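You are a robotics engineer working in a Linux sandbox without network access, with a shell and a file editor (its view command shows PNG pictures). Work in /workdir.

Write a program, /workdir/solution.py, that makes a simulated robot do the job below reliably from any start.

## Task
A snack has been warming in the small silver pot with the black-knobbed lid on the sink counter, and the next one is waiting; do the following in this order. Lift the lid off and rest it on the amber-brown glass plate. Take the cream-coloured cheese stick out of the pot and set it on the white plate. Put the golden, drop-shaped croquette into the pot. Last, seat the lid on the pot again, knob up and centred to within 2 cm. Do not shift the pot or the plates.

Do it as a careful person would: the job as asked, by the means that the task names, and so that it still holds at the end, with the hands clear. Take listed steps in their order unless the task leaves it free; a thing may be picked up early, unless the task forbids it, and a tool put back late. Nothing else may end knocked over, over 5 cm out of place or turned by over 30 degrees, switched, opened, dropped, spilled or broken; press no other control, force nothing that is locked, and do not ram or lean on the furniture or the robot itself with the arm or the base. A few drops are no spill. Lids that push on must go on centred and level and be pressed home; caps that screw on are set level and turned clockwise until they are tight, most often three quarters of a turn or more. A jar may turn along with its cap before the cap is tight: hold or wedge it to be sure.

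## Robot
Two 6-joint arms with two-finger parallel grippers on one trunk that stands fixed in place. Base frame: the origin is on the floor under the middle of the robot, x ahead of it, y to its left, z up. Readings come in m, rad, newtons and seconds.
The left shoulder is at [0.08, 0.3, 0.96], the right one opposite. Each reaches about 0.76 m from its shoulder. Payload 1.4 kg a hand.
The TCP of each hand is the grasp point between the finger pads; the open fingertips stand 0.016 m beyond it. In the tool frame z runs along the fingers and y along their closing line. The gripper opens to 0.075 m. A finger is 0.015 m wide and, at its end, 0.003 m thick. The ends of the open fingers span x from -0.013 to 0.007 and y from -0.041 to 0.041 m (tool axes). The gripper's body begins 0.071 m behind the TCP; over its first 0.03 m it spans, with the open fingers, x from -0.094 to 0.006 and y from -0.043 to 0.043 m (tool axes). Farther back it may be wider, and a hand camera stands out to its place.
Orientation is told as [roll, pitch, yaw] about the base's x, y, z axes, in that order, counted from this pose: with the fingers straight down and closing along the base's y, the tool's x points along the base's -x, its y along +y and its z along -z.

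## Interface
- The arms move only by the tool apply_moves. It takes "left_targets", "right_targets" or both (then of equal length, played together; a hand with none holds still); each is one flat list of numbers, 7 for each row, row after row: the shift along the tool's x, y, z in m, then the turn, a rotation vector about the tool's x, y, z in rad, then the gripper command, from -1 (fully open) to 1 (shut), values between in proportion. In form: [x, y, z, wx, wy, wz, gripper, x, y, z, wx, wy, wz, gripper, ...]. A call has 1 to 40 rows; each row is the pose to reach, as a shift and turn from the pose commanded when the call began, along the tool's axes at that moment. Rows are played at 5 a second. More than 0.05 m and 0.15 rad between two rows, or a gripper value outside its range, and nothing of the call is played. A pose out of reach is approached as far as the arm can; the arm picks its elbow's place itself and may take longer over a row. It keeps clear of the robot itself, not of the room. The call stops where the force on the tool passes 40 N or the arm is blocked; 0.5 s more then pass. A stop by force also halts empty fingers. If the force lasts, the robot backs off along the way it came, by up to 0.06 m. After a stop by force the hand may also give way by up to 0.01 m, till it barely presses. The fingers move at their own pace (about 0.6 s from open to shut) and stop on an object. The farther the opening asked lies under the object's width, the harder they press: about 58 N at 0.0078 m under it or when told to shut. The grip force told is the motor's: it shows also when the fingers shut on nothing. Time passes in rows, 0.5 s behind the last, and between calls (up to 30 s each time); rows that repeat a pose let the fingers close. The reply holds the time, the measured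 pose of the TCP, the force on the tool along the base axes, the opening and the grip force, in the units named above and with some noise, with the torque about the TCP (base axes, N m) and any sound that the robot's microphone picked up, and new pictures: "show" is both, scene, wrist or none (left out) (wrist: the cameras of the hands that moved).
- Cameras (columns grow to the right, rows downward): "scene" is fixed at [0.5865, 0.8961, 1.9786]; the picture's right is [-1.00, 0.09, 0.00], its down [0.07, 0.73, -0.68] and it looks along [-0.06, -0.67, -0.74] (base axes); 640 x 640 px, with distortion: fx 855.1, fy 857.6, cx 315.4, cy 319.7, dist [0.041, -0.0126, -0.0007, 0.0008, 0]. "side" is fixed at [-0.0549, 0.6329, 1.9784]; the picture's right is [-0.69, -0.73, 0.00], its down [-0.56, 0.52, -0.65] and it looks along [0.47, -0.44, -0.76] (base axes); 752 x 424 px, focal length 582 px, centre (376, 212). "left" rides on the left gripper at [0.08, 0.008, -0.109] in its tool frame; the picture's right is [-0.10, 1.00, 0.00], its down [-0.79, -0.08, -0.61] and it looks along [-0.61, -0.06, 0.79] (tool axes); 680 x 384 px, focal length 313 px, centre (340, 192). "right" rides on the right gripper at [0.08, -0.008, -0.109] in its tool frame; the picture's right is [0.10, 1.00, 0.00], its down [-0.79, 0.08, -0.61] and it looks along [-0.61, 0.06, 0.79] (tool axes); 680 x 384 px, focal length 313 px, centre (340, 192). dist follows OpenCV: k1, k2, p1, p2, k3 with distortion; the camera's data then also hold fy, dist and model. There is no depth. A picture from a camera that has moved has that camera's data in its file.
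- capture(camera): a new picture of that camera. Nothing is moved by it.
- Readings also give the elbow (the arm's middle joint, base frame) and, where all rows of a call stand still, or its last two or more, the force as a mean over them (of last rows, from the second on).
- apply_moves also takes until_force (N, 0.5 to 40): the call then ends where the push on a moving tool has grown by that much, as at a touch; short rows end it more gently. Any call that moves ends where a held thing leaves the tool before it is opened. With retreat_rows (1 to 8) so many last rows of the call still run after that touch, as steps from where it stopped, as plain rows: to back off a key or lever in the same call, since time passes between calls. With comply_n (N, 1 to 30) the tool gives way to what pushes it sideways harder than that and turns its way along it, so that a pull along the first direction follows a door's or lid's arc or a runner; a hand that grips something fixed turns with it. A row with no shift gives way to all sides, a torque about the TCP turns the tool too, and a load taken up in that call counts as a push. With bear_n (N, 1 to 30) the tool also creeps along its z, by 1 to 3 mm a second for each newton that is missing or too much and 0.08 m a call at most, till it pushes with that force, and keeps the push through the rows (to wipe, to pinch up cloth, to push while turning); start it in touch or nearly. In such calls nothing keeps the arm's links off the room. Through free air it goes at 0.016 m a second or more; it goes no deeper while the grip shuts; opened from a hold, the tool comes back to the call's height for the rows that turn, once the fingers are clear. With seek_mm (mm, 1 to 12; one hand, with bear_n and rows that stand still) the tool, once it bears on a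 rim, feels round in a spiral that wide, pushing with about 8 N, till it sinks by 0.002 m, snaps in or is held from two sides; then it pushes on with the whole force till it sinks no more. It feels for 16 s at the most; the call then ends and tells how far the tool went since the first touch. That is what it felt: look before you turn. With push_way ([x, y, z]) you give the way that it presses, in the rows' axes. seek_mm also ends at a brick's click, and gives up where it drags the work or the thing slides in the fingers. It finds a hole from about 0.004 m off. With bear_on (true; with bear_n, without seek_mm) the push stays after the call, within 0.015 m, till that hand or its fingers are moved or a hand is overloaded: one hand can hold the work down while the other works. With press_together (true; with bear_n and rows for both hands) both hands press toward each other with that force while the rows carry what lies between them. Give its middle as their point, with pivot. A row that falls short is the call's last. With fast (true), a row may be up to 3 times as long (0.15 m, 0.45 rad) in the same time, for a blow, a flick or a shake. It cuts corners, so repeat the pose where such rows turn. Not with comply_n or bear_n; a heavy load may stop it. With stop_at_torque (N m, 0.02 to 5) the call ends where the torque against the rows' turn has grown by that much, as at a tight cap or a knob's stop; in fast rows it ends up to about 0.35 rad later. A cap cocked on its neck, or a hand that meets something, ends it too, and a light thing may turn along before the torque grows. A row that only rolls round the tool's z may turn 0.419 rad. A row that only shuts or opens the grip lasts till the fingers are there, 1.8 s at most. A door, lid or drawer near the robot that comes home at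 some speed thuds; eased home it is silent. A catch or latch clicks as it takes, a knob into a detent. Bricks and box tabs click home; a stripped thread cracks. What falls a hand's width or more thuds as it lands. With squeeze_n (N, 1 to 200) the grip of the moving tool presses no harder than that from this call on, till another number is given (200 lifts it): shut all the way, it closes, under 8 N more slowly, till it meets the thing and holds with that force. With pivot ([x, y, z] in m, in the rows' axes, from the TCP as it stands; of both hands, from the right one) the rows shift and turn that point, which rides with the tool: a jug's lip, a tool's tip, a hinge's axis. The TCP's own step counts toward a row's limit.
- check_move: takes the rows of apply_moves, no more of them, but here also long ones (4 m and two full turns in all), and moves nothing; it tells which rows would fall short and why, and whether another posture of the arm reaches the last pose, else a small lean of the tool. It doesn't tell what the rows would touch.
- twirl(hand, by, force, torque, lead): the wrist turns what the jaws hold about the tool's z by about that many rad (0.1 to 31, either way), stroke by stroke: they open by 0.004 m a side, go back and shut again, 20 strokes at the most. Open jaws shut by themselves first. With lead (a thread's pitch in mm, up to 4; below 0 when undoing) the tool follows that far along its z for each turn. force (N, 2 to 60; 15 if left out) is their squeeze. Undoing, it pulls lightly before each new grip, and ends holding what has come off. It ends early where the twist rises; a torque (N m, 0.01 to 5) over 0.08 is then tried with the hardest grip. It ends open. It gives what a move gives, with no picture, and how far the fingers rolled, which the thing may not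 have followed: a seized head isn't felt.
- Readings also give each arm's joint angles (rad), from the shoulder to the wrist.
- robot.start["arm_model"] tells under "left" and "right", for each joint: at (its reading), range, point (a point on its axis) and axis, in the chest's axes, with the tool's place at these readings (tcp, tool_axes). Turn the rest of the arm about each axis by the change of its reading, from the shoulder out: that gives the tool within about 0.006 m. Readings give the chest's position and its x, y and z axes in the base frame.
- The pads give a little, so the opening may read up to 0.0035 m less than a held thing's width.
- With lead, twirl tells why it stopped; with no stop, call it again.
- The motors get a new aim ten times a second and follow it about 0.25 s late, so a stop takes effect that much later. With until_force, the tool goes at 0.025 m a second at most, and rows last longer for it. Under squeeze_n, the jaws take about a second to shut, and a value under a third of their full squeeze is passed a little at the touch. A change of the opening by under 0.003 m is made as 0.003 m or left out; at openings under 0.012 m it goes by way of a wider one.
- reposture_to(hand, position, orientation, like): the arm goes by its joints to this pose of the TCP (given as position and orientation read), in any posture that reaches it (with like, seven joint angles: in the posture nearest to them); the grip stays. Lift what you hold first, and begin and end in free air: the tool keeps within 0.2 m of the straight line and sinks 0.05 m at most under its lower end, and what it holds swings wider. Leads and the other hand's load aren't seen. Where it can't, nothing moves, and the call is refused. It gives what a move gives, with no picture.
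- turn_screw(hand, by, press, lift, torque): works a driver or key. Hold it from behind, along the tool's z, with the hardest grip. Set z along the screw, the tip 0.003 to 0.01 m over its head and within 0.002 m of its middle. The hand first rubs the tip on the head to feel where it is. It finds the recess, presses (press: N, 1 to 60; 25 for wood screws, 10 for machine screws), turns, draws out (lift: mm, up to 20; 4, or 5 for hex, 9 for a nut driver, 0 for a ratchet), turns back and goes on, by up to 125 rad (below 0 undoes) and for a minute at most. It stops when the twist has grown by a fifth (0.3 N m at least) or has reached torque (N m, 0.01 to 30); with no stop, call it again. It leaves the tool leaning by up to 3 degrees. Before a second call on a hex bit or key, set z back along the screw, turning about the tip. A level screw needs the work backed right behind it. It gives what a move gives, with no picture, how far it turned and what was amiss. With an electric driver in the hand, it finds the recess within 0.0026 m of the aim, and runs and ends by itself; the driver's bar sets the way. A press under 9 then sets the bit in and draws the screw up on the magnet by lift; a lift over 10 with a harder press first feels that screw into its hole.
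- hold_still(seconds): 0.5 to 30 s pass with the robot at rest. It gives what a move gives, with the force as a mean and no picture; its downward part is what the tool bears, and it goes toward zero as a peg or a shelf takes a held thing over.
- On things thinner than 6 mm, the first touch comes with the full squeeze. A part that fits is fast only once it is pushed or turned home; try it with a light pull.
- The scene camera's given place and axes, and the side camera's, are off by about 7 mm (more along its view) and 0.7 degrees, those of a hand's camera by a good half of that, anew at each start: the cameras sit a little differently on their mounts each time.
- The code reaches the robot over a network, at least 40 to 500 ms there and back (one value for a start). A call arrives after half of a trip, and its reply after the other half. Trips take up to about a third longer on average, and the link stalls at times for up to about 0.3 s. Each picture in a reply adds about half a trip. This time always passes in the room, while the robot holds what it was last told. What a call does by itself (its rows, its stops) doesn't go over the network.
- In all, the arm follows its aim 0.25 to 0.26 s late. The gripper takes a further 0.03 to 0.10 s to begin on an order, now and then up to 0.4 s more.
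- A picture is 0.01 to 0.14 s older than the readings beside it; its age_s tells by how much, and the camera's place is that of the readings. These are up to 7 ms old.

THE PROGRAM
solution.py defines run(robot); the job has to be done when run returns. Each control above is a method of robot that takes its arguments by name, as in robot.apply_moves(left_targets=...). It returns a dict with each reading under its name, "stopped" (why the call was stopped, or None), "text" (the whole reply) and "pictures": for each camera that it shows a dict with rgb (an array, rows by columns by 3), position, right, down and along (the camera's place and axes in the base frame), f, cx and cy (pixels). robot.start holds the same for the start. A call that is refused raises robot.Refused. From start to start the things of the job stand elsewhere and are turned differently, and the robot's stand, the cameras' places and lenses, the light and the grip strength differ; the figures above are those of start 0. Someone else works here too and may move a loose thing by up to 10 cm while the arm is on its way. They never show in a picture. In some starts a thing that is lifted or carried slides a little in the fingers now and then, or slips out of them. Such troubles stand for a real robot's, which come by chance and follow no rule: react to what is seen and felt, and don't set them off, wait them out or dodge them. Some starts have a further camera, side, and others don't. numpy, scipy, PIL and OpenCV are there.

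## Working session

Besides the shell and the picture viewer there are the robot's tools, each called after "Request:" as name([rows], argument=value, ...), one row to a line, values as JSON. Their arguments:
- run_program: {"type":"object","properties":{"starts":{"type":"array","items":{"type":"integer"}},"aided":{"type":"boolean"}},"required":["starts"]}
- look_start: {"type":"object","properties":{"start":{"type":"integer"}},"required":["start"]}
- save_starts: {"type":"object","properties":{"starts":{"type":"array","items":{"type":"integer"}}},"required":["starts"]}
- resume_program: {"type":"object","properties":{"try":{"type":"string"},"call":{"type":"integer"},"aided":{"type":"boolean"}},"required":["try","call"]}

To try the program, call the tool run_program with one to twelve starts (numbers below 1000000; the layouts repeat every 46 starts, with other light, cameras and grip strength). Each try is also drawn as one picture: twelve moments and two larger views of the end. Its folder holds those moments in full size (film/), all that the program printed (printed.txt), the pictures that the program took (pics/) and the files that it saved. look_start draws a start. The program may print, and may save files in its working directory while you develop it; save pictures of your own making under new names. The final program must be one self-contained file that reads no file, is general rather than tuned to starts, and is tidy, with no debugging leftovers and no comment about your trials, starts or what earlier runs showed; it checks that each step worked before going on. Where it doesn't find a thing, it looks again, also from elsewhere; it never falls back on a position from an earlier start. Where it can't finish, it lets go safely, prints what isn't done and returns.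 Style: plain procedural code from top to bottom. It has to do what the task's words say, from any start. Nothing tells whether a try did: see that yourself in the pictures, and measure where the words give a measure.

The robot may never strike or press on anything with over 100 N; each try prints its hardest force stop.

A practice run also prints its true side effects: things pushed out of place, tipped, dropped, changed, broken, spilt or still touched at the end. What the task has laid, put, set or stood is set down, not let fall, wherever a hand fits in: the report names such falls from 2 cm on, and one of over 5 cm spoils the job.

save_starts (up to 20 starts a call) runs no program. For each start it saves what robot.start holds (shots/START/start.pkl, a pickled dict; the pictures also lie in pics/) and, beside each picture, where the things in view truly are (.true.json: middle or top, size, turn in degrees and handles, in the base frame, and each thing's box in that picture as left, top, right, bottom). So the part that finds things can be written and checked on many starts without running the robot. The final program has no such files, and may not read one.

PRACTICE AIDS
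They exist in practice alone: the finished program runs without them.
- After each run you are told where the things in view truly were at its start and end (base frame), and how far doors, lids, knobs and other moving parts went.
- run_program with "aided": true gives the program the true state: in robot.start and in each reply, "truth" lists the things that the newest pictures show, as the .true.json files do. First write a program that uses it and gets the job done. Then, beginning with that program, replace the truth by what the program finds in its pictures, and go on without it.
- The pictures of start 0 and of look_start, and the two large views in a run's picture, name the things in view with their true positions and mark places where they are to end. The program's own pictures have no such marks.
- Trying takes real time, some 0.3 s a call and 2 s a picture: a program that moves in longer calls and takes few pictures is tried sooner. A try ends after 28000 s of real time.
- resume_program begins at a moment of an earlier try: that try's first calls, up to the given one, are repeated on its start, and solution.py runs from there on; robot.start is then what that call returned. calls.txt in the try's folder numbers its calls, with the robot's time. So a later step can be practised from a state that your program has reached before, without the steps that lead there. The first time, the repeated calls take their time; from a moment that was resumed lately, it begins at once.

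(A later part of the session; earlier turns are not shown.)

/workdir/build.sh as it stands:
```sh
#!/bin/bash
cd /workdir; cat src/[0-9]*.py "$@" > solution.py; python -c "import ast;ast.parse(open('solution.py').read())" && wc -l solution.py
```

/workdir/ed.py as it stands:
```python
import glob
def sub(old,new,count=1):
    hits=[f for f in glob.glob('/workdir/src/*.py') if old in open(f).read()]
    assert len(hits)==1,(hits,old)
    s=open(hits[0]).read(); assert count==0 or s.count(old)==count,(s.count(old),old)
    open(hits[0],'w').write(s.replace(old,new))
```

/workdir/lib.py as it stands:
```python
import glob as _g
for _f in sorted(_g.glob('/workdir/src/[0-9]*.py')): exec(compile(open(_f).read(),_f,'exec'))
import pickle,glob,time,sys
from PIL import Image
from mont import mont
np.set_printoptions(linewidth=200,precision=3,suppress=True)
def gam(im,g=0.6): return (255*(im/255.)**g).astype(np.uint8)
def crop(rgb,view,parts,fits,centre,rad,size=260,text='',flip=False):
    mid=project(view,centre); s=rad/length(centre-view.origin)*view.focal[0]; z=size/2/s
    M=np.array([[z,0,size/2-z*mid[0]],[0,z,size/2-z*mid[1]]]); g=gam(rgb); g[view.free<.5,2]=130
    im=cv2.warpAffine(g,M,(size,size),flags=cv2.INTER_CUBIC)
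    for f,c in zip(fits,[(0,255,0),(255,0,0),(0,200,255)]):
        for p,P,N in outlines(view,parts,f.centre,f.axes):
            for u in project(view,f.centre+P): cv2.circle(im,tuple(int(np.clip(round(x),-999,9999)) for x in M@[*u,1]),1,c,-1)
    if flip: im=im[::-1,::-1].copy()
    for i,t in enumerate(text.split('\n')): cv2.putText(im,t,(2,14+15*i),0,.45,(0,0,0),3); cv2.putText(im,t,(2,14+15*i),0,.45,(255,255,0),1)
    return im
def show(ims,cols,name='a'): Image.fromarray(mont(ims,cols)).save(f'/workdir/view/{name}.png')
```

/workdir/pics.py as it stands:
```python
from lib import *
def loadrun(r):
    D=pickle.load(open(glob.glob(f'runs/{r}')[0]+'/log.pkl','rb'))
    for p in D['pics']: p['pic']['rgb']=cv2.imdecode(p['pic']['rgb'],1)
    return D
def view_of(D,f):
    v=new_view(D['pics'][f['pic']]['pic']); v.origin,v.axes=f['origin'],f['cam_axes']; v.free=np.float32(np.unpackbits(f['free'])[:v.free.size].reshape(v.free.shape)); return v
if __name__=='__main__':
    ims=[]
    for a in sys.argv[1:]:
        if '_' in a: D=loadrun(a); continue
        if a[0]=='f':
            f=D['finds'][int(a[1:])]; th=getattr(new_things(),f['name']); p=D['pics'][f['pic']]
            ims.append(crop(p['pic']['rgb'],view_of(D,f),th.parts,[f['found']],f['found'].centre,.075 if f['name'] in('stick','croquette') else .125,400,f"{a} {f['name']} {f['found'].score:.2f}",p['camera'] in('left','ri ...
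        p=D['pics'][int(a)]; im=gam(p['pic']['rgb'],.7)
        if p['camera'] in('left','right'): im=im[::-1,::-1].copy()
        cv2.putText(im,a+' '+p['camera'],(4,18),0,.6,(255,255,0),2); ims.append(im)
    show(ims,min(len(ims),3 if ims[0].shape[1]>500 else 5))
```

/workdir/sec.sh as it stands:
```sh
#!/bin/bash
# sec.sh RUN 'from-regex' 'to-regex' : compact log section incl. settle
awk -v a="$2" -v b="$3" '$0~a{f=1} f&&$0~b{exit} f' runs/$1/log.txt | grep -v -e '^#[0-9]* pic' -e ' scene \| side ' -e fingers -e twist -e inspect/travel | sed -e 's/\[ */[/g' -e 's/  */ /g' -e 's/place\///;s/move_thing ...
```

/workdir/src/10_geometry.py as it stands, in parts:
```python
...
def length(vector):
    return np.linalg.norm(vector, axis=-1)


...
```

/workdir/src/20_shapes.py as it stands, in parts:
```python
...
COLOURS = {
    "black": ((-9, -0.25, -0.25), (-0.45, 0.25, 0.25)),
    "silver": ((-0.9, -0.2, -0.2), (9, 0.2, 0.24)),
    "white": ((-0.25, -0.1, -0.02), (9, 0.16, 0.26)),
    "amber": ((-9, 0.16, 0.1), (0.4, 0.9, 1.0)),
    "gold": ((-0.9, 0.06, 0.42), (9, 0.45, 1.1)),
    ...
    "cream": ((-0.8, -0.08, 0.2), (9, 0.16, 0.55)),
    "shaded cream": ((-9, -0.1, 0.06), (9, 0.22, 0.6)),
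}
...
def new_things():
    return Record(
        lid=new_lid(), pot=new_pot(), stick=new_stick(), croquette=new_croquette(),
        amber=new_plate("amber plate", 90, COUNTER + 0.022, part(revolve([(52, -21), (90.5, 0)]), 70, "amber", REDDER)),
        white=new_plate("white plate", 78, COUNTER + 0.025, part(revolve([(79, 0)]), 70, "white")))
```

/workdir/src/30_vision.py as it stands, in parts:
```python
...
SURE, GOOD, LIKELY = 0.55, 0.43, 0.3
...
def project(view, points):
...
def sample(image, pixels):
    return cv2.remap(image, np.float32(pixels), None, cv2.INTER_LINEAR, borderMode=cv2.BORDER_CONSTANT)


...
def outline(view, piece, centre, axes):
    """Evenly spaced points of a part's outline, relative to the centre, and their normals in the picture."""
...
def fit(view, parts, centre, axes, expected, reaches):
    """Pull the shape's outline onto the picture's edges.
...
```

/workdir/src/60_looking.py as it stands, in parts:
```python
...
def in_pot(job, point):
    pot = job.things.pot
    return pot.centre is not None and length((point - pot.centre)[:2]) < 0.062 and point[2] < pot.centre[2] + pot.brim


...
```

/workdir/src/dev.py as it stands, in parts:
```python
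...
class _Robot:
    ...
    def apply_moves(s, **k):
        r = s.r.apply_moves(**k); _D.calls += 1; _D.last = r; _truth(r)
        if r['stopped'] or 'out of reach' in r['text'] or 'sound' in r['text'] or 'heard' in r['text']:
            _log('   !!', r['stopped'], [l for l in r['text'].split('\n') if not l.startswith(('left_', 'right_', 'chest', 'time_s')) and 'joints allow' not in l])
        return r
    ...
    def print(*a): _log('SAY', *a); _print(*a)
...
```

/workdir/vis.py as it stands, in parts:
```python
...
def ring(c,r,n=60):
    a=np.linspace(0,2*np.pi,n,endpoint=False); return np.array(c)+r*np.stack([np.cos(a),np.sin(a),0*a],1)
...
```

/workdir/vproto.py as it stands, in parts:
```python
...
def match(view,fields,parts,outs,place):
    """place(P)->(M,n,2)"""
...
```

```bash
cd /workdir && ./sec.sh 020_start115 'plan croq' 'END' | grep -v -e 'pick/' | tail -62
```

```text
 find73 pic41 right lid 0.71/1.00 [0.5919 -0.2271 0.9435] axis [-0.02 -0. 1. ] r0.03 err [-3.5 -8.2 6. ]
 TRUE lid [0.596, -0.219, 0.955] tilt 2 yaw -121.0 [[0.595, -0.219, 0.972]]
 TRUE lid [0.591, -0.22, 0.961] tilt 1 yaw -121.0 [[0.591, -0.22, 0.979]]
 TRUE lid [0.602, 0.069, 1.021] tilt 0 yaw -95.0 [[0.602, 0.069, 1.039]]
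#114 t=244 r deliver/travel 23 at [0.6032 0.0653 1.0553] pitch 59 miss [-1.4 -2.3 -2.6] gap 0.0326 36.5
 find75 pic43 right lid 0.68/0.92 [0.6062 0.0668 1.0143] axis [-0.01 -0. 1. ] r0.01 err [4. -2.3 10.8]
 find76 pic43 right pot 0.44/0.32 [0.6151 0.0687 0.921 ] axis [0.07 0.04 1. ] r0.02 err [4.8 0.2 0.4]
 TRUE lid [0.604, 0.071, 1.02] tilt 0 yaw -95.0 [[0.604, 0.07, 1.037]]
#117 t=248 r deliver/travel 2 at [0.6044 0.0664 1.0541] pitch 59 miss [-1.3 -2.1 -4.5] gap 0.0325 36.8
 TRUE lid [0.604, 0.072, 1.018] tilt 1 yaw -95.0 [[0.604, 0.072, 1.036]]
#118 t=249 r lower/shift_straight 3 at [0.6063 0.0676 1.0515] pitch 59 miss [0.3 -1.1 8.9] gap 0.0326 39.6
 TRUE lid [0.609, 0.076, 1.018] tilt 1 yaw -95.0 [[0.61, 0.075, 1.035]]
 TRUE croquette [0.645, 0.059, 0.952] tilt 0 yaw -115.0 
 TRUE pot [0.614, 0.071, 0.958] tilt 0 yaw -1.0 
#119 t=251 r lower/settle 3 at [0.6087 0.0707 1.0502] pitch 61 miss [2.6 1.9 15.6] lead [-0.1 0.5 -3.2] gap 0.0325 36.1
 TRUE pot [0.614, 0.072, 0.958] tilt 0 yaw -1.0 
#120 t=252 r lower/settle 3 at [0.6075 0.0705 1.05 ] pitch 61 miss [1.3 1.7 15.4] lead [-1.2 -0.3 -4. ] gap 0.0325 36.0
 TRUE lid [0.608, 0.075, 1.018] tilt 2 yaw -95.0 [[0.608, 0.075, 1.035]]
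 TRUE pot [0.614, 0.071, 0.958] tilt 0 yaw -1.0 
#121 t=254 r lower/settle 3 at [0.606 0.0701 1.0496] pitch 61 miss [-0.2 1.2 15. ] lead [-1.8 -1.1 -4. ] gap 0.0325 31.9
 TRUE lid [0.61, 0.075, 1.017] tilt 2 yaw -96.0 [[0.611, 0.075, 1.034]]
 TRUE croquette [0.643, 0.06, 0.952] tilt 0 yaw -115.0 
 TRUE pot [0.612, 0.073, 0.958] tilt 0 yaw -2.0 
#122 t=260 r deliver/rub_home 26 at [0.6093 0.0707 1.049 ] pitch 61 miss [3.2 1.9 14.4] gap 0.0326 31.3
 TRUE lid [0.61, 0.075, 1.016] tilt 3 yaw -96.0 [[0.611, 0.075, 1.034]]
#123 t=263 r let_go/set_opening 5 at [0.6055 0.0684 1.0401] pitch 59 miss [-0.3 -0.2 5.5] gap 0.075 0.0
#124 t=266 r let_go/withdraw/shift_straight 11 at [0.5769 0.049 1.0912] pitch 58 miss [2.5 1.7 -12. ] gap 0.075 0.0
 find78 pic44 right lid 0.57/1.00 [0.6052 0.0744 1.0039] axis [0.02 -0.03 1. ] r0.05 err [-4.5 -1.2 5.4]
 find79 pic44 right pot 0.42/0.30 [0.6121 0.0737 0.9201] axis [-0.01 -0.01 1. ] r0.04 err [-0.4 0.5 -0.4]
SAY The lid has to be taken once more to get to its place.
 find81 pic45 right lid 0.57/1.00 [0.6053 0.075 1.0028] axis [0.02 -0.03 1. ] r0.05 err [-4.4 -0.5 4.2]
 plan lid -> pot right cost 2.7 pitch 60 grip 0.036 handles 0
 find82 pic46 right lid 0.67/1.00 [0.6087 0.0717 1.0072] axis [0.02 -0.03 1. ] r0.03 err [-0.9 -3.8 8.6]
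 TRUE lid [0.61, 0.076, 1.016] tilt 3 yaw -95.0 [[0.611, 0.075, 1.034]]
 TRUE lid [0.606, 0.073, 1.038] tilt 3 yaw -95.0 [[0.607, 0.072, 1.056]]
 TRUE croquette [0.642, 0.06, 0.952] tilt 0 yaw -115.0 
 TRUE pot [0.611, 0.073, 0.958] tilt 0 yaw -2.0 
 TRUE lid [0.609, 0.073, 1.017] tilt 2 yaw -95.0 [[0.609, 0.073, 1.035]]
#136 t=288 r deliver/travel 2 at [0.6034 0.0665 1.0472] pitch 59 miss [0.3 -0.2 -8.6] gap 0.0329 34.0
 find83 pic47 right lid 0.59/0.93 [0.6081 0.0695 1.0108] axis [-0.05 -0.04 1. ] r0.01 err [-1.7 -4.2 11.3]
 find84 pic47 right pot 0.38/0.24 [0.612 0.0719 0.9214] axis [0.06 0.05 1. ] r0.02 err [3.4 0.8 0.8]
 TRUE lid [0.608, 0.073, 1.025] tilt 2 yaw -95.0 [[0.608, 0.073, 1.042]]
#138 t=290 r deliver/travel 2 at [0.6043 0.0654 1.0547] pitch 59 miss [-1. -2.9 -0.3] gap 0.0329 33.7
 TRUE lid [0.607, 0.073, 1.017] tilt 3 yaw -96.0 [[0.608, 0.073, 1.035]]
#139 t=292 r lower/shift_straight 3 at [0.6047 0.0658 1.0465] pitch 58 miss [-0.8 -2.6 7.5] gap 0.0329 33.8
 TRUE lid [0.616, 0.077, 1.014] tilt 1 yaw -96.0 [[0.616, 0.077, 1.032]]
 TRUE croquette [0.643, 0.062, 0.952] tilt 0 yaw -118.0 
 TRUE pot [0.613, 0.077, 0.958] tilt 0 yaw -5.0 
#140 t=293 r lower/settle 3 at [0.6104 0.0705 1.0431] pitch 60 miss [4.9 2.1 12.1] lead [0.3 1.1 -2.6] gap 0.0329 33.2
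 TRUE lid [0.614, 0.076, 1.014] tilt 0 yaw -96.0 [[0.614, 0.076, 1.031]]
#141 t=295 r lower/settle 3 at [0.607 0.0695 1.0417] pitch 61 miss [1.4 1.1 10.6] lead [-1.7 0.2 -4. ] gap 0.0329 34.1
 TRUE lid [0.613, 0.078, 1.014] tilt 1 yaw -96.0 [[0.614, 0.078, 1.032]]
 TRUE croquette [0.643, 0.064, 0.952] tilt 0 yaw -119.0 
 TRUE pot [0.614, 0.08, 0.958] tilt 0 yaw -6.0 
#142 t=301 r deliver/rub_home 26 at [0.6088 0.0701 1.0432] pitch 60 miss [3.2 1.7 12.1] gap 0.0329 33.8
 TRUE lid [0.613, 0.078, 1.013] tilt 0 yaw -96.0 [[0.613, 0.078, 1.031]]
#143 t=303 r let_go/set_opening 5 at [0.6078 0.0692 1.0404] pitch 59 miss [2.4 0.9 9.4] gap 0.0745 0.1
#144 t=307 r let_go/withdraw/shift_straight 12 at [0.5861 0.0558 1.111 ] pitch 63 miss [-0.3 0.5 0.8] gap 0.0745 0.0
 find86 pic48 right lid 0.66/1.00 [0.6115 0.0771 1.0008] axis [0.01 0.01 1. ] r0.05 err [-1.4 -0.7 5.3]
 find87 pic48 right pot 0.45/0.23 [0.6129 0.0783 0.9213] axis [0.01 0.01 1. ] r0.04 err [-0.6 -1.4 0.8]
#147 t=315 r park/travel 15 at [0.2633 -0.3016 1.1007] pitch 32 miss [3.2 -1.6 0.8] gap 0.0745 0.0
SAY Done.
```

```bash
cd /workdir && ./sec.sh 020_start119 'plan cheese' 'plan croq' | sed -n '8,24p'; cat > t_x.py <<'EOF'
import glob,re,sys,numpy as np
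arr=lambda s:np.array([float(x) for x in s.replace(',',' ').split()])
O={}
for d in sorted(glob.glob('runs/01[789]*')+glob.glob('runs/020*')):
    L=open(d+'/log.txt').read().split('\n'); plan=''; T={}; first=False
    for i,l in enumerate(L):
        if '    plan ' in l and 'cost' in l: plan=l.split()[1][:4]+'>'+l.split('-> ')[1][:3]
        m=re.match(r'\s+TRUE (\w+) \[(.*?)\]',l)
        if m: T[m[1]]=arr(m[2])
        if 'pick/set_opening' in l: first=True
        if 'place/travel' in l and first:
            first=False; n={'lid>':'lid','chee':'stick','croq':'croquette'}[plan[:4]]
            O.setdefault(plan,[]).append(round(1000*T[n][2]))
for k in O: print(k,sorted(O[k]))
EOF
python t_x.py
```

```text
 find40 pic20 left stick 0.78/0.59 [0.6229 -0.0608 0.963 ] axis [0. 0. 1.] yaw -9 r0.05 err [3.9 3.2 2. ]
 plan cheese stick -> white plate left cost 10.7 pitch 60 grip 0.024 handles 172
#50 t=87 l pick/approach/travel 8 at [0.5768 -0.0412 1.0225] pitch 61 miss [-0.3 2. 9.9] gap 0.055 0.0
 find41 pic21 left pot 0.62/0.75 [0.6188 -0.0865 0.9208] axis [-0.03 0.03 1. ] r0.03 err [0.6 -1.2 0.3]
 find42 pic21 left stick 0.06/0.21 [0.6203 -0.0737 0.9629] axis [0. 0.01 1. ] yaw -12 r0.03 err [1.3 -9.7 1.9]
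#52 t=90 l pick/shift_straight 8 at [0.6161 -0.0667 0.9966] pitch 61 miss [-1.5 -1.1 6.1] gap 0.055 0.1
#53 t=91 l pick/settle 3 at [0.6178 -0.0657 0.9925] pitch 61 miss [0.2 -0.1 4. ] lead [0.6 0.5 -2.5] gap 0.055 0.1
#54 t=92 l pick/settle 3 at [0.6188 -0.0664 0.9866] pitch 61 miss [1.2 -0.8 -1.9] lead [0.6 0.5 -4. ] gap 0.055 0.1
#55 t=94 l pick/settle 3 at [0.6179 -0.0656 0.989 ] pitch 61 miss [0.3 0. 0.5] lead [0.1 0.8 -3.2] gap 0.055 0.0
 TRUE stick [0.62, -0.068, 0.962] tilt 1 yaw -110.0 
#56 t=98 l pick/set_opening 10 at [0.6181 -0.0658 0.9895] pitch 61 miss [0.5 -0.2 1. ] lead [0.1 0.8 -3.2] gap 0.031 2.6
 TRUE stick [0.618, -0.065, 0.987] tilt 5 yaw -114.0 
#57 t=100 l pick/shift_straight 5 at [0.6158 -0.0645 1.0149] pitch 61 miss [-2.3 1.3 -0.6] gap 0.0275 3.2
 TRUE stick [0.723, 0.28, 0.988] tilt 5 yaw -93.0 
 TRUE pot [0.617, -0.08, 0.958] tilt 0 yaw -8.0 
#58 t=106 l deliver/travel 29 at [0.7208 0.2776 1.0151] pitch 60 miss [-4.4 -2. -9.6] gap 0.0275 4.0
 TRUE stick [0.722, 0.28, 0.988] tilt 5 yaw -93.0 
lid>amb [965, 965, 968, 968, 969, 969, 969, 969, 969, 970, 970, 971, 971, 971, 972, 972, 972, 972, 972, 972, 972, 972, 973, 973, 973, 973, 973, 973, 973, 973, 973, 974, 974, 974, 975, 975, 976, 976, 976, 976, 976, 976, 976, 977, 978, 978, 981, 982]
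chee>whi [960, 965, 983, 983, 986, 987, 988, 988, 988, 989, 990, 990, 990, 991, 991, 991, 991, 992, 992, 992, 993, 994, 994, 994, 995, 995, 995, 995, 996, 996, 996, 996, 996, 996, 997, 997, 997, 998, 998, 998, 999, 999, 1000, 1000, 1000, 1000, 1001]
croq>pot [1023, 1026, 1028, 1029, 1031, 1031, 1033, 1033, 1034, 1036, 1036, 1036, 1037, 1037, 1037, 1037, 1038, 1038, 1038, 1039, 1039, 1039, 1039, 1040, 1040, 1040, 1041, 1041, 1041, 1041, 1041, 1041, 1041, 1041, 1041, 1042, 1042, 1043, 1043, 1043, 1044, 1044]
lid>pot [943, 955, 955, 955, 955, 1017, 1017, 1019, 1019, 1020, 1020, 1021, 1021, 1021, 1021, 1022, 1022, 1024, 1024, 1025, 1025, 1025, 1026, 1026, 1026, 1027, 1028, 1028, 1028, 1029, 1029, 1030, 1030, 1031, 1031, 1031, 1032, 1033, 1033, 1033, 1033, 1034, 1034, 1034, 1034, 1034, 1035, 1035, 1035, 1035, 1036, 1036, 1036, 1037, 1037, 1037, 1037, 1037, 1039, 1039, 1040]
chee>cou [965, 970, 981, 983]
croq>cou [973, 974]
```

```bash
cd /workdir && cat > e1.py <<'EOF'
from ed import sub
sub('np.full(count, 0.022)','np.full(count, 0.028)')
sub('target.brim + 0.015 - bottom, 0.025)','target.brim + 0.023 - bottom, 0.028)')
sub('''    spots = np.vstack([np.zeros(3), ring / 2, ring]) if thing.snack else np.zeros((1, 3))
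''','''    nearer = np.outer([0.65, 0.8, 0.9], ring[4])
    spots = np.vstack([np.zeros(3), ring / 2, ring, nearer]) if thing.snack else np.zeros((1, 3))
''')
EOF
python e1.py; OMP_NUM_THREADS=1 python t_plan.py 14 31 0 23 5 15 | cut -c1-230; grep -E '^(14|31)' /tmp/p1.txt | cut -c1-230
```

```text
14 r c 1.5/ 0.0 | r p76 r  5/p78 r  0 g31 w52 c16.7/ 6.7 r 2/10 off32 t 5 z 15 | r p28 r  0/p30 r  0 g 1 w59 c 1.6/ 3.0 r 7/ 7 off 0 t 2 z 14 | r c 1.5/ 0.0 8.7s
31 r c 2.1/ 0.0 | r p64 r  9/p64 r  9 g24 w53 c10.0/ 1.8 r 4/21 off 0 t 0 z  0 STOP [0.65 0.06] | l p68 r  0/p74 r  0 g24 w53 c 5.5/ 6.2 r10/11 off32 t 6 z 14 | r p48 r  0/p54 r  0 g 4 w59 c 3.2/19.0 r 7/ 7 off 0 t 6 z 36 | r c 2.
 0 r c 2.0/ 0.0 | l p60 r  4/p60 r  4 g24 w52 c10.3/ 1.4 r 3/41 off26 t 0 z 10 | l p52 r  0/p52 r -0 g 1 w59 c 1.8/ 4.2 r 7/ 6 off32 t 0 z  9 | r c 2.0/ 0.0 6.6s
23 r c 2.2/ 0.0 | l p60 r  0/p60 r -0 g24 w49 c 9.4/ 1.6 r 2/22 off26 t 0 z 10 | l p48 r  0/p48 r -0 g 1 w59 c 1.7/ 5.4 r 7/ 4 off32 t 0 z  4 | r c 2.1/ 0.0 19.9s
 5 r c 2.0/ 0.0 | l p60 r  4/p60 r  4 g24 w49 c 9.3/ 0.9 r 4/41 off26 t 0 z 10 | l p52 r  0/p58 r  0 g 1 w59 c 1.8/ 8.8 r 7/ 3 off32 t 6 z 14 | r c 2.0/ 0.0 22.5s
15 r c 1.6/ 0.0 | l p60 r  4/p60 r  4 g24 w55 c12.7/ 0.9 r 2/40 off26 t 0 z 10 | r p44 r  0/p44 r  0 g 1 w59 c 1.7/ 4.5 r 7/ 5 off32 t 0 z  4 | r c 1.6/ 0.0 6.3s
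14 r c 1.5/ 0.0 | r p72 r  5/p74 r  0 g31 w50 c14.0/11.2 r 4/19 off40 t 5 z 14 | r p28 r  0/p30 r  0 g 1 w59 c 1.6/ 3.0 r 7/ 7 off 0 t 2 z 14 | r c 1.5/ 0.0 8.8s
31 r c 2.1/ 0.0 | r p64 r  9/p64 r  9 g24 w53 c10.0/ 1.8 r 4/21 off 0 t 0 z  0 STOP [0.65 0.06] | l p68 r  0/p74 r  0 g24 w53 c 5.5/ 9.1 r10/10 off40 t 6 z 14 | r p48 r  0/p54 r  0 g 4 w59 c 3.2/19.0 r 7/ 7 off 0 t 6 z 36 | r c 2.
```

```bash
cd /workdir && cat > t_x.py <<'EOF'
import glob,re,sys,numpy as np
O={}
for d in sorted(glob.glob('runs/01[6789]*')+glob.glob('runs/020*')):
    L=open(d+'/log.txt').read().split('\n'); plan=''; F=None
    for i,l in enumerate(L):
        if '    plan ' in l and 'cost' in l: plan=l.split()[1][:4]
        if 'pick/set_opening' in l: F=[]
        if F is not None and 'let_go' in l:
            if F: O.setdefault(plan,[]).append((max(F),min(F)))
            F=None
        if F is not None and ' gap ' in l:
            g,f=map(float,l.split(' gap ')[1].split())
            if g>.02: F.append(f)
for k in O: a=np.array(O[k]); print(k,len(a),'max',np.sort(a[:,0])[-12:],'median',np.median(a[:,0]),'min',np.sort(a[:,1])[:8])
EOF
python t_x.py; grep -l -i -E "dent|squash|crush" runs/*/*.txt | head; ls runs/020_start97; ls runs | head -30 | tr '\n' ' '
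```

```text
lid 148 max [39.9 39.9 39.9 40.  40.  40.6 40.7 40.8 40.9 41.1 41.2 41.4] median 36.0 min [31.2 31.2 31.3 31.5 31.6 31.7 31.7 31.8]
chee 72 max [6.2 6.2 6.3 6.3 6.4 6.4 6.5 6.7 6.7 7.  7.1 7.9] median 3.95 min [1.5 1.5 1.6 1.6 1.7 1.8 1.8 1.9]
croq 63 max [7.  7.1 7.1 7.1 7.1 7.1 7.2 7.2 7.3 7.3 7.4 7.6] median 5.5 min [0.  1.6 2.  2.1 2.1 2.2 2.2 2.3]
calls.txt
film
film.png
log.pkl
log.txt
pics
printed.txt
solution.py
003_start0 004_start0 005_start1 005_start10 005_start13 005_start24 005_start4 005_start8 006_start1 006_start13 006_start4 007_start1 007_start4 008_start13 008_start20 008_start4 009_start18 009_start4 010_start0 010_start1 010_start13 010_start18 010_start2 010_start3 010_start4 010_start5 010_start6 010_start7 011_start1 012_start1 
```

```bash
cd /workdir && cat mkdrop.py | head -40; grep -h -B1 -A6 'pick/set_opening' runs/020_start10[249]/log.txt | grep ' gap ' | sed -e 's/at \[.*gap/gap/' | awk '{print $4,$7,$8}' | grep -v ' 3[0-9]\.' | tr '\n' ';' | sed 's/move_thing\///g;s/shift_straight/ss/g'
```

```text
import sys,numpy as np
from kin import truth
# usage: mkdrop.py layout:step:fraction ...   step 0..3
tab=[]
for a in sys.argv[1:]:
    s,step,fr=a.split(':'); T=truth(int(s)); c=lambda n:np.array(T[n]['centre'][:2])
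    tab.append(([round(float(np.linalg.norm(c('pot')-c(n))),3) for n in ('croq','amber','white')],int(step),float(fr)))
open('src/devdrop.py','w').write(open('src/dev.py').read()+'''
_TAB = %r
_do_step, _play2 = do_step, play
_D.step, _D.drop = -1, None
def do_step(*a):
    if _D.step < 0:
        c = lambda n: np.array(_D.truth[n]['centre'][:2])
        key = [length(c('pot') - c(n)) for n in ('croquette', 'amber', 'white')]
        _D.drop = next((t[1:] for t in _TAB if abs(np.subtract(t[0], key)).max() < .003), None)
    _D.step += 1
    return _do_step(*a)
def play(job, arm, positions, axes, **o):
    if _D.drop and _D.drop[0] == _D.step and arm.load and length(positions[-1] - positions[0]) > .08:
        k = int(_D.drop[1] * len(positions)); _D.drop = None
        origin, frame = arm.command
        rows = np.column_stack([(positions - origin) @ frame, turn_vector(frame.T @ axes), np.ones(len(positions))])[:k + 2]
        rows[k:, 6] = -0.7
        r = job.robot.apply_moves(**{arm.side + '_targets': rows.ravel().tolist()})
        r = job.robot.apply_moves(**{arm.side + '_targets': [0, 0, 0, 0, 0, 0, 1] * 3}); take_readings(arm, r)
        arm.command = arm.goal = positions[len(rows) - 1], axes[len(rows) - 1]
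        raise RuntimeError('test drop')
    _play2(job, arm, positions, axes, **o)
'''%tab)
pick/set_opening 0.0289 2.9;pick/ss 0.0195 14.3;deliver/place/travel 0.0202 6.0;pick/set_opening 0.0415 6.8;pick/ss 0.0415 5.9;deliver/place/travel 0.0415 6.3;pick/set_opening 0.0281 2.9;pick/ss 0.0281 2.7;deliver/place/travel 0.0281 3.0;pick/settle 0.059 0.1;pick/set_opening 0.0414 7.2;pick/ss 0.0418 6.0;deliver/place/travel 0.0418 5.9;pick/settle 0.0472 0.0;pick/set_opening 0.0263 6.0;pick/ss 0.0263 5.7;deliver/place/travel 0.0263 5.4;pick/settle 0.059 0.1;pick/set_opening 0.0414 6.7;pick/ss 0.0414 6.2;deliver/place/travel 0.0414 6.4;pick/settle 0.0479 0.0;
```

```bash
cd /workdir && ./sec.sh 020_start102 'plan cheese' 'plan croq' | sed -n '9,42p'; grep -n "pic.*check_load" runs/020_start102/log.txt
```

```text
 plan cheese stick -> white plate left cost 6.8 pitch 44 grip 0.024 handles 4
#46 t=78 l pick/approach/travel 10 at [0.484 -0.0599 1.028 ] pitch 44 miss [-0.8 0.5 3. ] gap 0.053 0.0
 find38 pic20 left pot 0.78/0.78 [0.5037 -0.1159 0.9222] axis [-0.03 -0.03 1. ] r0.03 err [5.7 -1.9 1.7]
 find39 pic20 left stick 0.76/0.53 [0.5016 -0.0976 0.9636] axis [-0.02 -0.01 1. ] yaw 3 r0.03 err [5.6 -2.6 2.6]
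#48 t=81 l pick/shift_straight 8 at [0.5006 -0.0919 0.9979] pitch 45 miss [0.9 1.3 4.8] gap 0.053 0.1
#49 t=82 l pick/settle 3 at [0.4997 -0.0922 0.9896] pitch 44 miss [0.1 0.9 -1.5] lead [-0.4 -0.6 -1.9] gap 0.053 0.0
 TRUE stick [0.502, -0.096, 0.962] tilt 1 yaw -77.0 
#50 t=86 l pick/set_opening 10 at [0.501 -0.0938 0.993 ] pitch 45 miss [1.3 -0.7 1.9] lead [-0.4 -0.6 -1.9] gap 0.0289 2.9
 TRUE stick [0.5, -0.093, 0.975] tilt 3 yaw -75.0 
 TRUE pot [0.498, -0.116, 0.958] tilt 0 yaw 3.0 
#51 t=89 l pick/shift_straight 5 at [0.5001 -0.0896 1.0114] pitch 45 miss [-0.8 4.1 -7.7] gap 0.0195 14.3
 TRUE stick [0.619, 0.221, 0.99] tilt 3 yaw -8.0 
#52 t=96 l deliver/travel 29 at [0.609 0.2232 1.0243] pitch 44 miss [-3.2 -1.4 -2.6] gap 0.0202 6.0
 find41 pic22 left other 0.47/0.73 [0.612 0.2228 0.9945] axis [0.01 -0.03 1. ] r0.01
 find42 pic22 left white 0.95/0.36 [0.6172 0.2286 0.9452] axis [-0.01 -0.01 1. ] r0.02 err [-1.7 3.7 0.7]
 TRUE stick [0.62, 0.226, 0.989] tilt 3 yaw -7.0 
#55 t=98 l deliver/travel 2 at [0.6101 0.2296 1.0228] pitch 44 miss [-3.6 -0.4 -4.7] gap 0.0202 6.3
 TRUE stick [0.622, 0.227, 0.965] tilt 3 yaw -8.0 
#56 t=99 l lower/shift_straight 4 at [0.6126 0.2293 0.9998] pitch 44 miss [-1.1 -0.6 -6.7] gap 0.0202 5.7
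 TRUE stick [0.621, 0.227, 0.964] tilt 0 yaw -8.0 
#57 t=101 l let_go/set_opening 5 at [0.6136 0.2295 0.9993] pitch 44 miss [-0.2 -0.4 0.8] lead [-0.1 0.1 8. ] gap 0.075 0.0
#58 t=104 l let_go/withdraw/shift_straight 10 at [0.5797 0.2336 1.053 ] pitch 43 miss [2.5 -0. -10. ] gap 0.075 0.0
 find44 pic23 left stick 0.53/1.00 [0.6144 0.224 0.9638] axis [0. -0. 1.] yaw -7 r0.05 err [-6.6 -3. -0.2]
 find45 pic23 left stick 0.52/1.00 [0.628 0.2295 0.9569] axis [-0.03 -0.01 1. ] yaw -8 r0.14 err [7. 2.5 -7.1]
 find46 pic23 left stick 0.52/1.00 [0.6813 0.2193 0.9437] axis [0.96 -0.16 -0.25] yaw -10 r0.14 err [60.3 -7.7 -20.3]
57:#24 pic10 right place/check_load/take_picture
122:#54 pic22 left place/check_load/take_picture
176:#80 pic32 right place/check_load/take_picture
234:#106 pic43 right place/check_load/take_picture
```

```bash
cd /workdir && OMP_NUM_THREADS=1 python pics.py 020_start102 22 23
```

```text
(no output)
```

View /workdir/view/a.png

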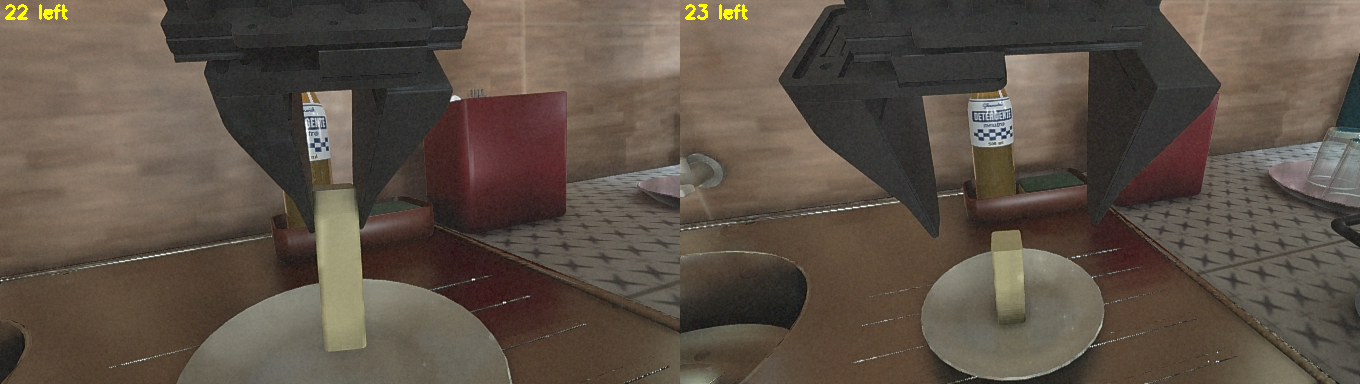

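```bash
cd /workdir && sed -i 's/if g>.02/if g>.012/' t_x.py && python t_x.py; sed -n '48,54p' runs/020_start102/calls.txt | cut -c1-300; grep -n '^#5[01] ' runs/020_start102/log.txt
```

```text
lid 148 max [39.9 39.9 39.9 40.  40.  40.6 40.7 40.8 40.9 41.1 41.2 41.4] median 36.0 min [31.2 31.2 31.3 31.5 31.6 31.7 31.7 31.8]
chee 72 max [ 6.2  6.2  6.3  6.4  6.4  6.5  6.7  6.7  7.   7.1  7.9 14.3] median 3.95 min [0.1 1.5 1.5 1.6 1.6 1.7 1.8 1.8]
croq 63 max [7.  7.1 7.1 7.1 7.1 7.1 7.2 7.2 7.3 7.3 7.4 7.6] median 5.5 min [0.  1.6 2.  2.1 2.1 2.2 2.2 2.3]
48 81.1 s apply_moves
49 82.3 s apply_moves
50 86.3 s apply_moves
51 89.2 s apply_moves
52 95.6 s apply_moves
53 95.7 s capture
54 96.0 s capture
114:#50 t=86 l move_thing/pick/set_opening 10 at [ 0.501  -0.0938  0.993 ] pitch 45 miss [ 1.3 -0.7  1.9] lead [-0.4 -0.6 -1.9] F [6.3, -3.7, 5.3] gap 0.0289 2.9
117:#51 t=89 l move_thing/pick/shift_straight 5 at [ 0.5001 -0.0896  1.0114] pitch 45 miss [-0.8  4.1 -7.7] lead [0. 0. 0.] F [-11.3, 7.6, -6.9] gap 0.0195 14.3
```

```bash
cd /workdir && grep -n 'pick/set_opening' runs/020_start102/log.txt | cut -c1-60; cat > solution.py <<'EOF'
import numpy as np
from scipy.spatial.transform import Rotation
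def run(robot):
    s='left'
    R=Rotation.from_euler('xyz',robot.start[s+'_orientation']).as_matrix()@np.diag([-1.,1,-1]); up=R[2]
    def mv(dz,g,n,**k):
        f=np.linspace(0,1,n+1)[1:]; f=f*f*(3-2*f)
        r=robot.apply_moves(**{s+'_targets':[float(x) for a in f for x in (*(a*dz*up),0,0,0,g)]},**k)
        return '%.1f/%.1f%s'%(1000*r[s+'_finger_gap'],r[s+'_gripper_force'],'!' if r['stopped'] else '')
    for sq,o in ((3,0),(2,0),(2,0),(2,0),(1.2,0),(1.2,0),(3,.025),(3,.025),(3,.025),(2,.025),(2,.025),(3,0),(3,0)):
        g=1-2*o/.075
        print(sq,o,mv(0,g,10,squeeze_n=sq),mv(.026,g,5),mv(0,g,3),mv(-.026,g,5),mv(0,1-2*.047/.075,3))
EOF
```

```text
50:#20 t=39 r move_thing/pick/set_opening 10 at [ 0.489  -0.
114:#50 t=86 l move_thing/pick/set_opening 10 at [ 0.501  -0
169:#76 t=138 r move_thing/pick/set_opening 10 at [0.3922 0.
227:#102 t=180 r move_thing/pick/set_opening 10 at [ 0.4548 
```

Request:
resume_program(try="020_start102", call=49, aided=true)

```text
start 102: the program ran to its end; ended at 214 s after 65 calls; force stops 0; side effects: small pot is still touched; picture: runs/021_start102/film.png
truly, at the start (base frame, m): small pot lid middle [0.498, -0.119, 1.022], turned -87.0 degrees; side plate middle [0.466, -0.338, 0.932], turned -88.0 degrees; side plate middle [0.619, 0.225, 0.934], turned 153.0 degrees; chicken croquette middle [0.405, 0.215, 0.948], turned -134.0 degrees; small pot middle [0.497, -0.115, 0.958], turned 3.0 degrees
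truly, at the end (base frame, m): small pot lid middle [0.465, -0.336, 0.955], turned -103.0 degrees; side plate middle [0.466, -0.338, 0.932], turned -88.0 degrees; curd cheese stick middle [0.498, -0.09, 0.961], turned -76.0 degrees; side plate middle [0.619, 0.225, 0.934], turned 153.0 degrees; chicken croquette middle [0.405, 0.215, 0.948], turned -134.0 degrees; small pot middle [0.498, -0.114, 0.958], turned 2.0 degrees; drinking glass middle [0.718, -0.312, 0.97], turned -87.0 degrees; flat lid middle [0.605, -0.065, 0.652], turned -87.0 degrees; cutlery holder middle [0.855, -0.052, 1.002], turned -87.0 degrees; spoon middle [0.856, -0.071, 1.011], turned 2.0 degrees; glass tray middle [0.741, -0.369, 0.93], turned -87.0 degrees; spoon middle [0.868, -0.033, 1.013], turned 19.0 degrees; fork middle [0.889, -0.067, 1.016], turned 3.0 degrees; drinking glass middle [0.785, -0.366, 0.97], turned -87.0 degrees; drinking glass middle [0.723, -0.427, 0.97], turned -87.0 degrees; sponge middle [0.856, 0.118, 0.943]
3 0 28.9/2.6 19.8/0.8 18.9/6.9 18.9/6.6 46.9/0.2
2 0 20.5/2.4 20.5/2.5 20.5/2.0 20.7/2.7 46.7/0.1
2 0 19.6/4.7 19.6/4.1 19.6/4.2 19.6/4.7 46.5/0.1
2 0 19.6/4.8 19.6/4.5 19.6/5.1 19.6/4.2 46.5/0.0
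1.2 0 19.6/4.5 19.6/4.7 19.6/4.9 19.6/5.4 46.5/0.1
1.2 0 23.1/2.6 23.0/1.9 22.9/1.9 22.7/1.3 46.7/0.1
3 0.025 23.1/0.7 23.3/1.1 23.1/0.4 23.3/0.5 47.2/0.0
3 0.025 23.4/0.5 23.3/0.5 23.4/0.2 23.4/0.7 47.5/0.1
3 0.025 23.5/0.9 23.4/0.5 23.4/0.3 23.5/0.4 47.5/0.1
2 0.025 25.5/0.0 25.5/0.3 25.5/0.1 25.5/0.2 47.5/0.1
2 0.025 23.5/0.3 23.5/0.2 23.5/0.4 23.7/0.5 46.5/0.1
3 0 19.0/6.0 19.0/6.2 19.0/6.5 19.1/6.4 47.1/0.1
3 0 20.8/2.6 20.7/2.3 20.8/2.5 20.7/2.3 46.7/0.1
```

```bash
cd /workdir && sed -i 's/for sq,o in .*/for sq,o in ((3,.025),(2,0),(2,0),(2,0),(2,0),(1.5,0),(1.5,0),(1.5,0),(3,0),(3,0),(3,0),(12,0),(2,0),(40,0),(2,0)):/' solution.py
```

```text
(no output)
```

Request:
resume_program(try="020_start102", call=49)

```text
start 102: the program ran to its end; ended at 235 s after 75 calls; force stops 0; side effects: none; picture: runs/022_start102/film.png
truly, at the start (base frame, m): small pot lid middle [0.498, -0.119, 1.022], turned -87.0 degrees; side plate middle [0.466, -0.338, 0.932], turned -88.0 degrees; side plate middle [0.619, 0.225, 0.934], turned 153.0 degrees; chicken croquette middle [0.405, 0.215, 0.948], turned -134.0 degrees; small pot middle [0.497, -0.115, 0.958], turned 3.0 degrees
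truly, at the end (base frame, m): small pot lid middle [0.465, -0.336, 0.955], turned -103.0 degrees; side plate middle [0.466, -0.338, 0.932], turned -88.0 degrees; curd cheese stick middle [0.496, -0.079, 0.961], turned -76.0 degrees; side plate middle [0.619, 0.225, 0.934], turned 153.0 degrees; chicken croquette middle [0.405, 0.215, 0.948], turned -134.0 degrees; small pot middle [0.498, -0.115, 0.958], turned 2.0 degrees; drinking glass middle [0.718, -0.312, 0.97], turned -87.0 degrees; flat lid middle [0.605, -0.065, 0.652], turned -87.0 degrees; cutlery holder middle [0.855, -0.052, 1.002], turned -87.0 degrees; spoon middle [0.856, -0.071, 1.011], turned 2.0 degrees; glass tray middle [0.741, -0.369, 0.93], turned -87.0 degrees; spoon middle [0.868, -0.033, 1.013], turned 19.0 degrees; fork middle [0.889, -0.067, 1.016], turned 3.0 degrees; drinking glass middle [0.785, -0.366, 0.97], turned -87.0 degrees; drinking glass middle [0.723, -0.427, 0.97], turned -87.0 degrees; sponge middle [0.856, 0.118, 0.943]
3 0.025 28.9/2.6 24.4/0.1! 24.4/0.1 24.4/0.0 47.5/0.2
2 0 21.1/1.8 21.1/2.5 21.1/2.4 21.2/2.1 47.1/0.0
2 0 21.1/3.0 20.9/2.9 20.9/2.4 21.1/2.4 46.9/0.0
2 0 19.9/4.9 19.9/4.5 19.9/4.4 19.9/4.3 46.9/0.0
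2 0 19.9/4.5 19.9/4.3 19.9/4.9 19.9/4.2 46.9/0.1
1.5 0 19.9/4.3 19.9/4.5 19.9/4.7 19.9/4.9 46.9/0.0
1.5 0 19.9/4.5 19.9/3.9 19.9/4.7 19.9/5.1 46.9/0.0
1.5 0 19.9/4.4 19.9/4.5 19.9/4.1 19.9/4.2 46.9/0.1
3 0 19.2/6.2 19.2/6.8 19.2/6.5 19.2/6.8 47.2/0.1
3 0 20.8/2.7 20.8/2.0 20.8/2.3 20.8/2.7 46.8/0.0
3 0 20.5/2.9 20.5/3.0 20.5/2.6 20.5/3.4 46.5/0.0
12 0 18.5/10.4 18.5/10.0 18.5/10.5 18.5/10.9 47.5/0.1
2 0 21.1/2.5 21.1/2.4 21.1/2.4 21.1/2.6 47.1/0.2
40 0 11.3/31.2 11.3/31.0 11.3/32.2 11.3/31.3 47.3/0.0
2 0 14.8/2.7 15.0/2.4 15.0/3.1 15.0/2.4 46.8/0.0
```

```bash
cd /workdir
cat > e1.py <<'EOF'
from ed import sub
sub('''    return 0.6 * thing.width < arm.gap < 1.6 * thing.width''','''    return 0.015 < arm.gap < 1.6 * thing.width''')
sub('''    half_hidden = thing.snack and in_pot(job, thing.centre) and length(found.centre - thing.centre) < 0.02
    if found.score < (LIKELY if half_hidden else GOOD):
''','''    # A snack may be half hidden or out of shape, so a weaker fit will do if it lies where the snack is expected.
    as_expected = thing.snack and length(found.centre - thing.centre) < 0.02
    if found.score < (LIKELY if as_expected else GOOD):
''')
sub('square=True, squeeze=3,','square=True, squeeze=2.5,')
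sub('''width=0.044, square=False, squeeze=3, tilt_costs=[(0, 0), (20, 1), (90, 2), (180, 6)])''','''width=0.044, square=False, squeeze=2,
                     tilt_costs=[(0, 0), (20, 1), (90, 2), (180, 6)])''')
sub('''The lid goes onto the amber plate, the cheese stick onto the white plate, the croquette into the pot and
the lid back onto the pot. All these things are round about an axis, so each is found by fitting the
outline of its profile to the edges in a picture. The fixed cameras tell roughly where a thing is; the
camera of the working hand measures it just before it is handled and checks the result afterwards.
''','''The lid goes onto the amber plate, the cheese stick onto the white plate, the croquette into the pot and
the lid back onto the pot. Each thing is found by fitting the outline of its shape to the edges in a picture.
The fixed cameras tell roughly where a thing is; the camera of the working hand measures it just before it is
handled and checks the result afterwards. A step that has not worked is tried again from what is seen then.
''')
EOF
python e1.py; ./build.sh; awk 'length>120{print FILENAME": "FNR": "length}' src/[0-9]*.py; python -m pyflakes solution.py; python -m pycodestyle --max-line-length=120 solution.py | head; python - <<'EOF'
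import ast,re,collections
s=open('/workdir/solution.py').read(); t=ast.parse(s)
names=[n.name for n in t.body if isinstance(n,ast.FunctionDef)]+[x.id for n in t.body if isinstance(n,ast.Assign) for x in ast.walk(n.targets[0]) if isinstance(x,ast.Name)]
print('unused',[n for n in names if len(re.findall(r'\b'+n+r'\b',s))<2])
for f in t.body:
    if isinstance(f,ast.FunctionDef):
        st={x.id for x in ast.walk(f) if isinstance(x,ast.Name) and isinstance(x.ctx,ast.Store)}|{a.arg for a in f.args.args}
        ld={x.id for x in ast.walk(f) if isinstance(x,ast.Name) and isinstance(x.ctx,ast.Load)}
        if st-ld-{'_'}: print(f.name,st-ld-{'_'})
        if st&set(names): print('shadow',f.name,st&set(names))
kw={k.arg for n in ast.walk(t) if isinstance(n,ast.Call) and getattr(n.func,'id','') in('Record','new_thing') for k in n.keywords if k.arg}
at={n.attr for n in ast.walk(t) if isinstance(n,ast.Attribute) and isinstance(n.ctx,ast.Load)}
print('unread fields',kw-at)
EOF
```

```text
1360 solution.py
src/20_shapes.py: 72: 122
src/50_planning.py: 158: 123
src/60_looking.py: 109: 127
unused []
shadow home_in {'sight'}
shadow locate {'place'}
unread fields {'shown'}
python3.13: No module named pyflakes
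python3.13: No module named pycodestyle
```

```bash
cd /workdir && cat > t_x.py <<'EOF'
from pics import *
from multiprocessing import Pool
def one(r):
    try: D=loadrun(r.split('/')[1])
    except Exception: return []
    out=[]; th=new_things().stick
    for i,f in enumerate(D['finds']):
        p=D['pics'][f['pic']]; g=f['found']
        if f['name']!='stick' or g.score<.42 or 'stick' not in p['truth']: continue
        v=view_of(D,f); T=p['truth']; ok=length((g.centre-T['stick']['centre'])[:2])<.03
        pts,_=outline(v,th.parts[0],g.centre,g.axes); px=project(v,g.centre+pts); m=px.mean(0); px=(m+(px-m)*np.resize([.8,.6,.35],len(px))[:,None])[None]
        val=sample(v.image,px)[0][sample(v.free,px)[0]>.9]
        if len(val)<3: continue
        inpot=length(np.subtract(T['stick']['centre'],T['pot']['centre'])[:2])<.06
        out.append((('true' if ok else 'false'+r[6:])+(' pot' if ok and inpot else '')+(' hand' if p['arm'] else ' fixed'),np.median(val,0)))
    return out
with Pool(2) as P: R=sum(P.map(one,sorted(glob.glob('runs/01[789]*')+glob.glob('runs/020*')),1),[])
for k in sorted({r[0] for r in R}):
    a=np.array([r[1] for r in R if r[0]==k]); print(k,len(a),np.percentile(a,[0,5,50,95,100],axis=0).T.round(2).tolist())
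EOF
OMP_NUM_THREADS=1 python t_x.py
```

```text
false18_start53 fixed 8 [[-0.6, -0.6, -0.47, -0.25, -0.14], [0.06, 0.06, 0.16, 0.18, 0.18], [0.29, 0.29, 0.3, 0.34, 0.34]]
false18_start53 hand 12 [[-0.82, -0.78, -0.7, -0.66, -0.63], [0.09, 0.09, 0.16, 0.23, 0.24], [0.09, 0.16, 0.28, 0.3, 0.31]]
false19_start60 hand 41 [[-0.27, -0.2, -0.09, -0.04, -0.03], [0.06, 0.11, 0.14, 0.2, 0.2], [0.03, 0.2, 0.21, 0.21, 0.22]]
false19_start96 fixed 2 [[-0.13, -0.13, -0.13, -0.13, -0.13], [0.08, 0.08, 0.08, 0.08, 0.08], [0.34, 0.34, 0.34, 0.34, 0.34]]
false19_start96 hand 15 [[-0.63, -0.63, -0.62, -0.38, -0.17], [0.02, 0.02, 0.03, 0.11, 0.18], [0.29, 0.3, 0.41, 0.42, 0.43]]
false20_start102 hand 1 [[0.51, 0.51, 0.51, 0.51, 0.51], [-0.02, -0.02, -0.02, -0.02, -0.02], [0.23, 0.23, 0.23, 0.23, 0.23]]
true hand 74 [[-0.32, 0.07, 0.47, 0.85, 0.93], [-0.13, -0.08, -0.03, 0.03, 0.04], [0.07, 0.14, 0.23, 0.29, 0.34]]
true pot fixed 13 [[-0.51, -0.5, -0.2, -0.12, -0.12], [0.04, 0.05, 0.06, 0.08, 0.08], [0.18, 0.19, 0.3, 0.34, 0.34]]
true pot hand 91 [[-0.94, -0.82, -0.52, -0.16, -0.07], [-0.04, -0.02, 0.03, 0.06, 0.08], [0.15, 0.16, 0.22, 0.28, 0.33]]
```

```bash
cd /workdir && cat > t_x.py <<'EOF'
from pics import *
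from multiprocessing import Pool
V=[(COLOURS['cream'],COLOURS['shaded cream']),
 (((-0.8,-0.08,0.2),(9,0.12,0.5)),((-9,-0.12,0.06),(9,0.11,0.38))),
 (((-0.8,-0.1,0.15),(9,0.11,0.45)),((-9,-0.12,0.06),(9,0.1,0.36))),
 (((-0.8,-0.1,0.15),(9,0.1,0.4)),((-9,-0.12,0.06),(9,0.09,0.34)))]
def one(r):
    try: D=loadrun(r.split('/')[1])
    except Exception: return []
    out=[]; th=new_things().stick
    for i,f in enumerate(D['finds']):
        p=D['pics'][f['pic']]; g=f['found']
        if f['name']!='stick' or g.score<.42 or 'stick' not in p['truth']: continue
        v=view_of(D,f); T=p['truth']; ok=length((g.centre-T['stick']['centre'])[:2])<.03; s=[]
        for a,b in V:
            COLOURS['cream'],COLOURS['shaded cream']=a,b; s.append(fit(v,th.parts,g.centre,g.axes,g.expected,(1.5,)).score)
        inpot=length(np.subtract(T['stick']['centre'],T['pot']['centre'])[:2])<.06
        out.append((('true' if ok else 'false'+r[6:])+(' pot' if ok and inpot else '')+(' hand' if p['arm'] else ' fixed'),s))
    return out
with Pool(2) as P: R=sum(P.map(one,sorted(glob.glob('runs/01[6789]*')+glob.glob('runs/020*')),1),[])
for k in sorted({r[0] for r in R}):
    a=np.array([r[1] for r in R if r[0]==k]); print(k,len(a),*((a/a[:,:1]).min(0).round(2),np.median(a/a[:,:1],0).round(2)) if k[0]=='t' else (a.max(0).round(2),))
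EOF
OMP_NUM_THREADS=1 python t_x.py
```

```text
false16_start14 hand 1 [0.09 0.04 0.02 0.01]
false18_start53 fixed 8 [0.46 0.42 0.42 0.42]
false18_start53 hand 12 [0.4  0.38 0.37 0.34]
false19_start60 hand 41 [0.36 0.3  0.3  0.29]
false19_start96 fixed 2 [0.48 0.48 0.47 0.44]
false19_start96 hand 15 [0.62 0.48 0.4  0.32]
false20_start102 hand 1 [0.52 0.52 0.52 0.52]
true hand 93 [1.   0.96 0.89 0.78] [1. 1. 1. 1.]
true pot fixed 13 [1.   1.   0.98 0.93] [1. 1. 1. 1.]
true pot hand 107 [1.   0.94 0.89 0.78] [1.   1.   1.   0.98]
```

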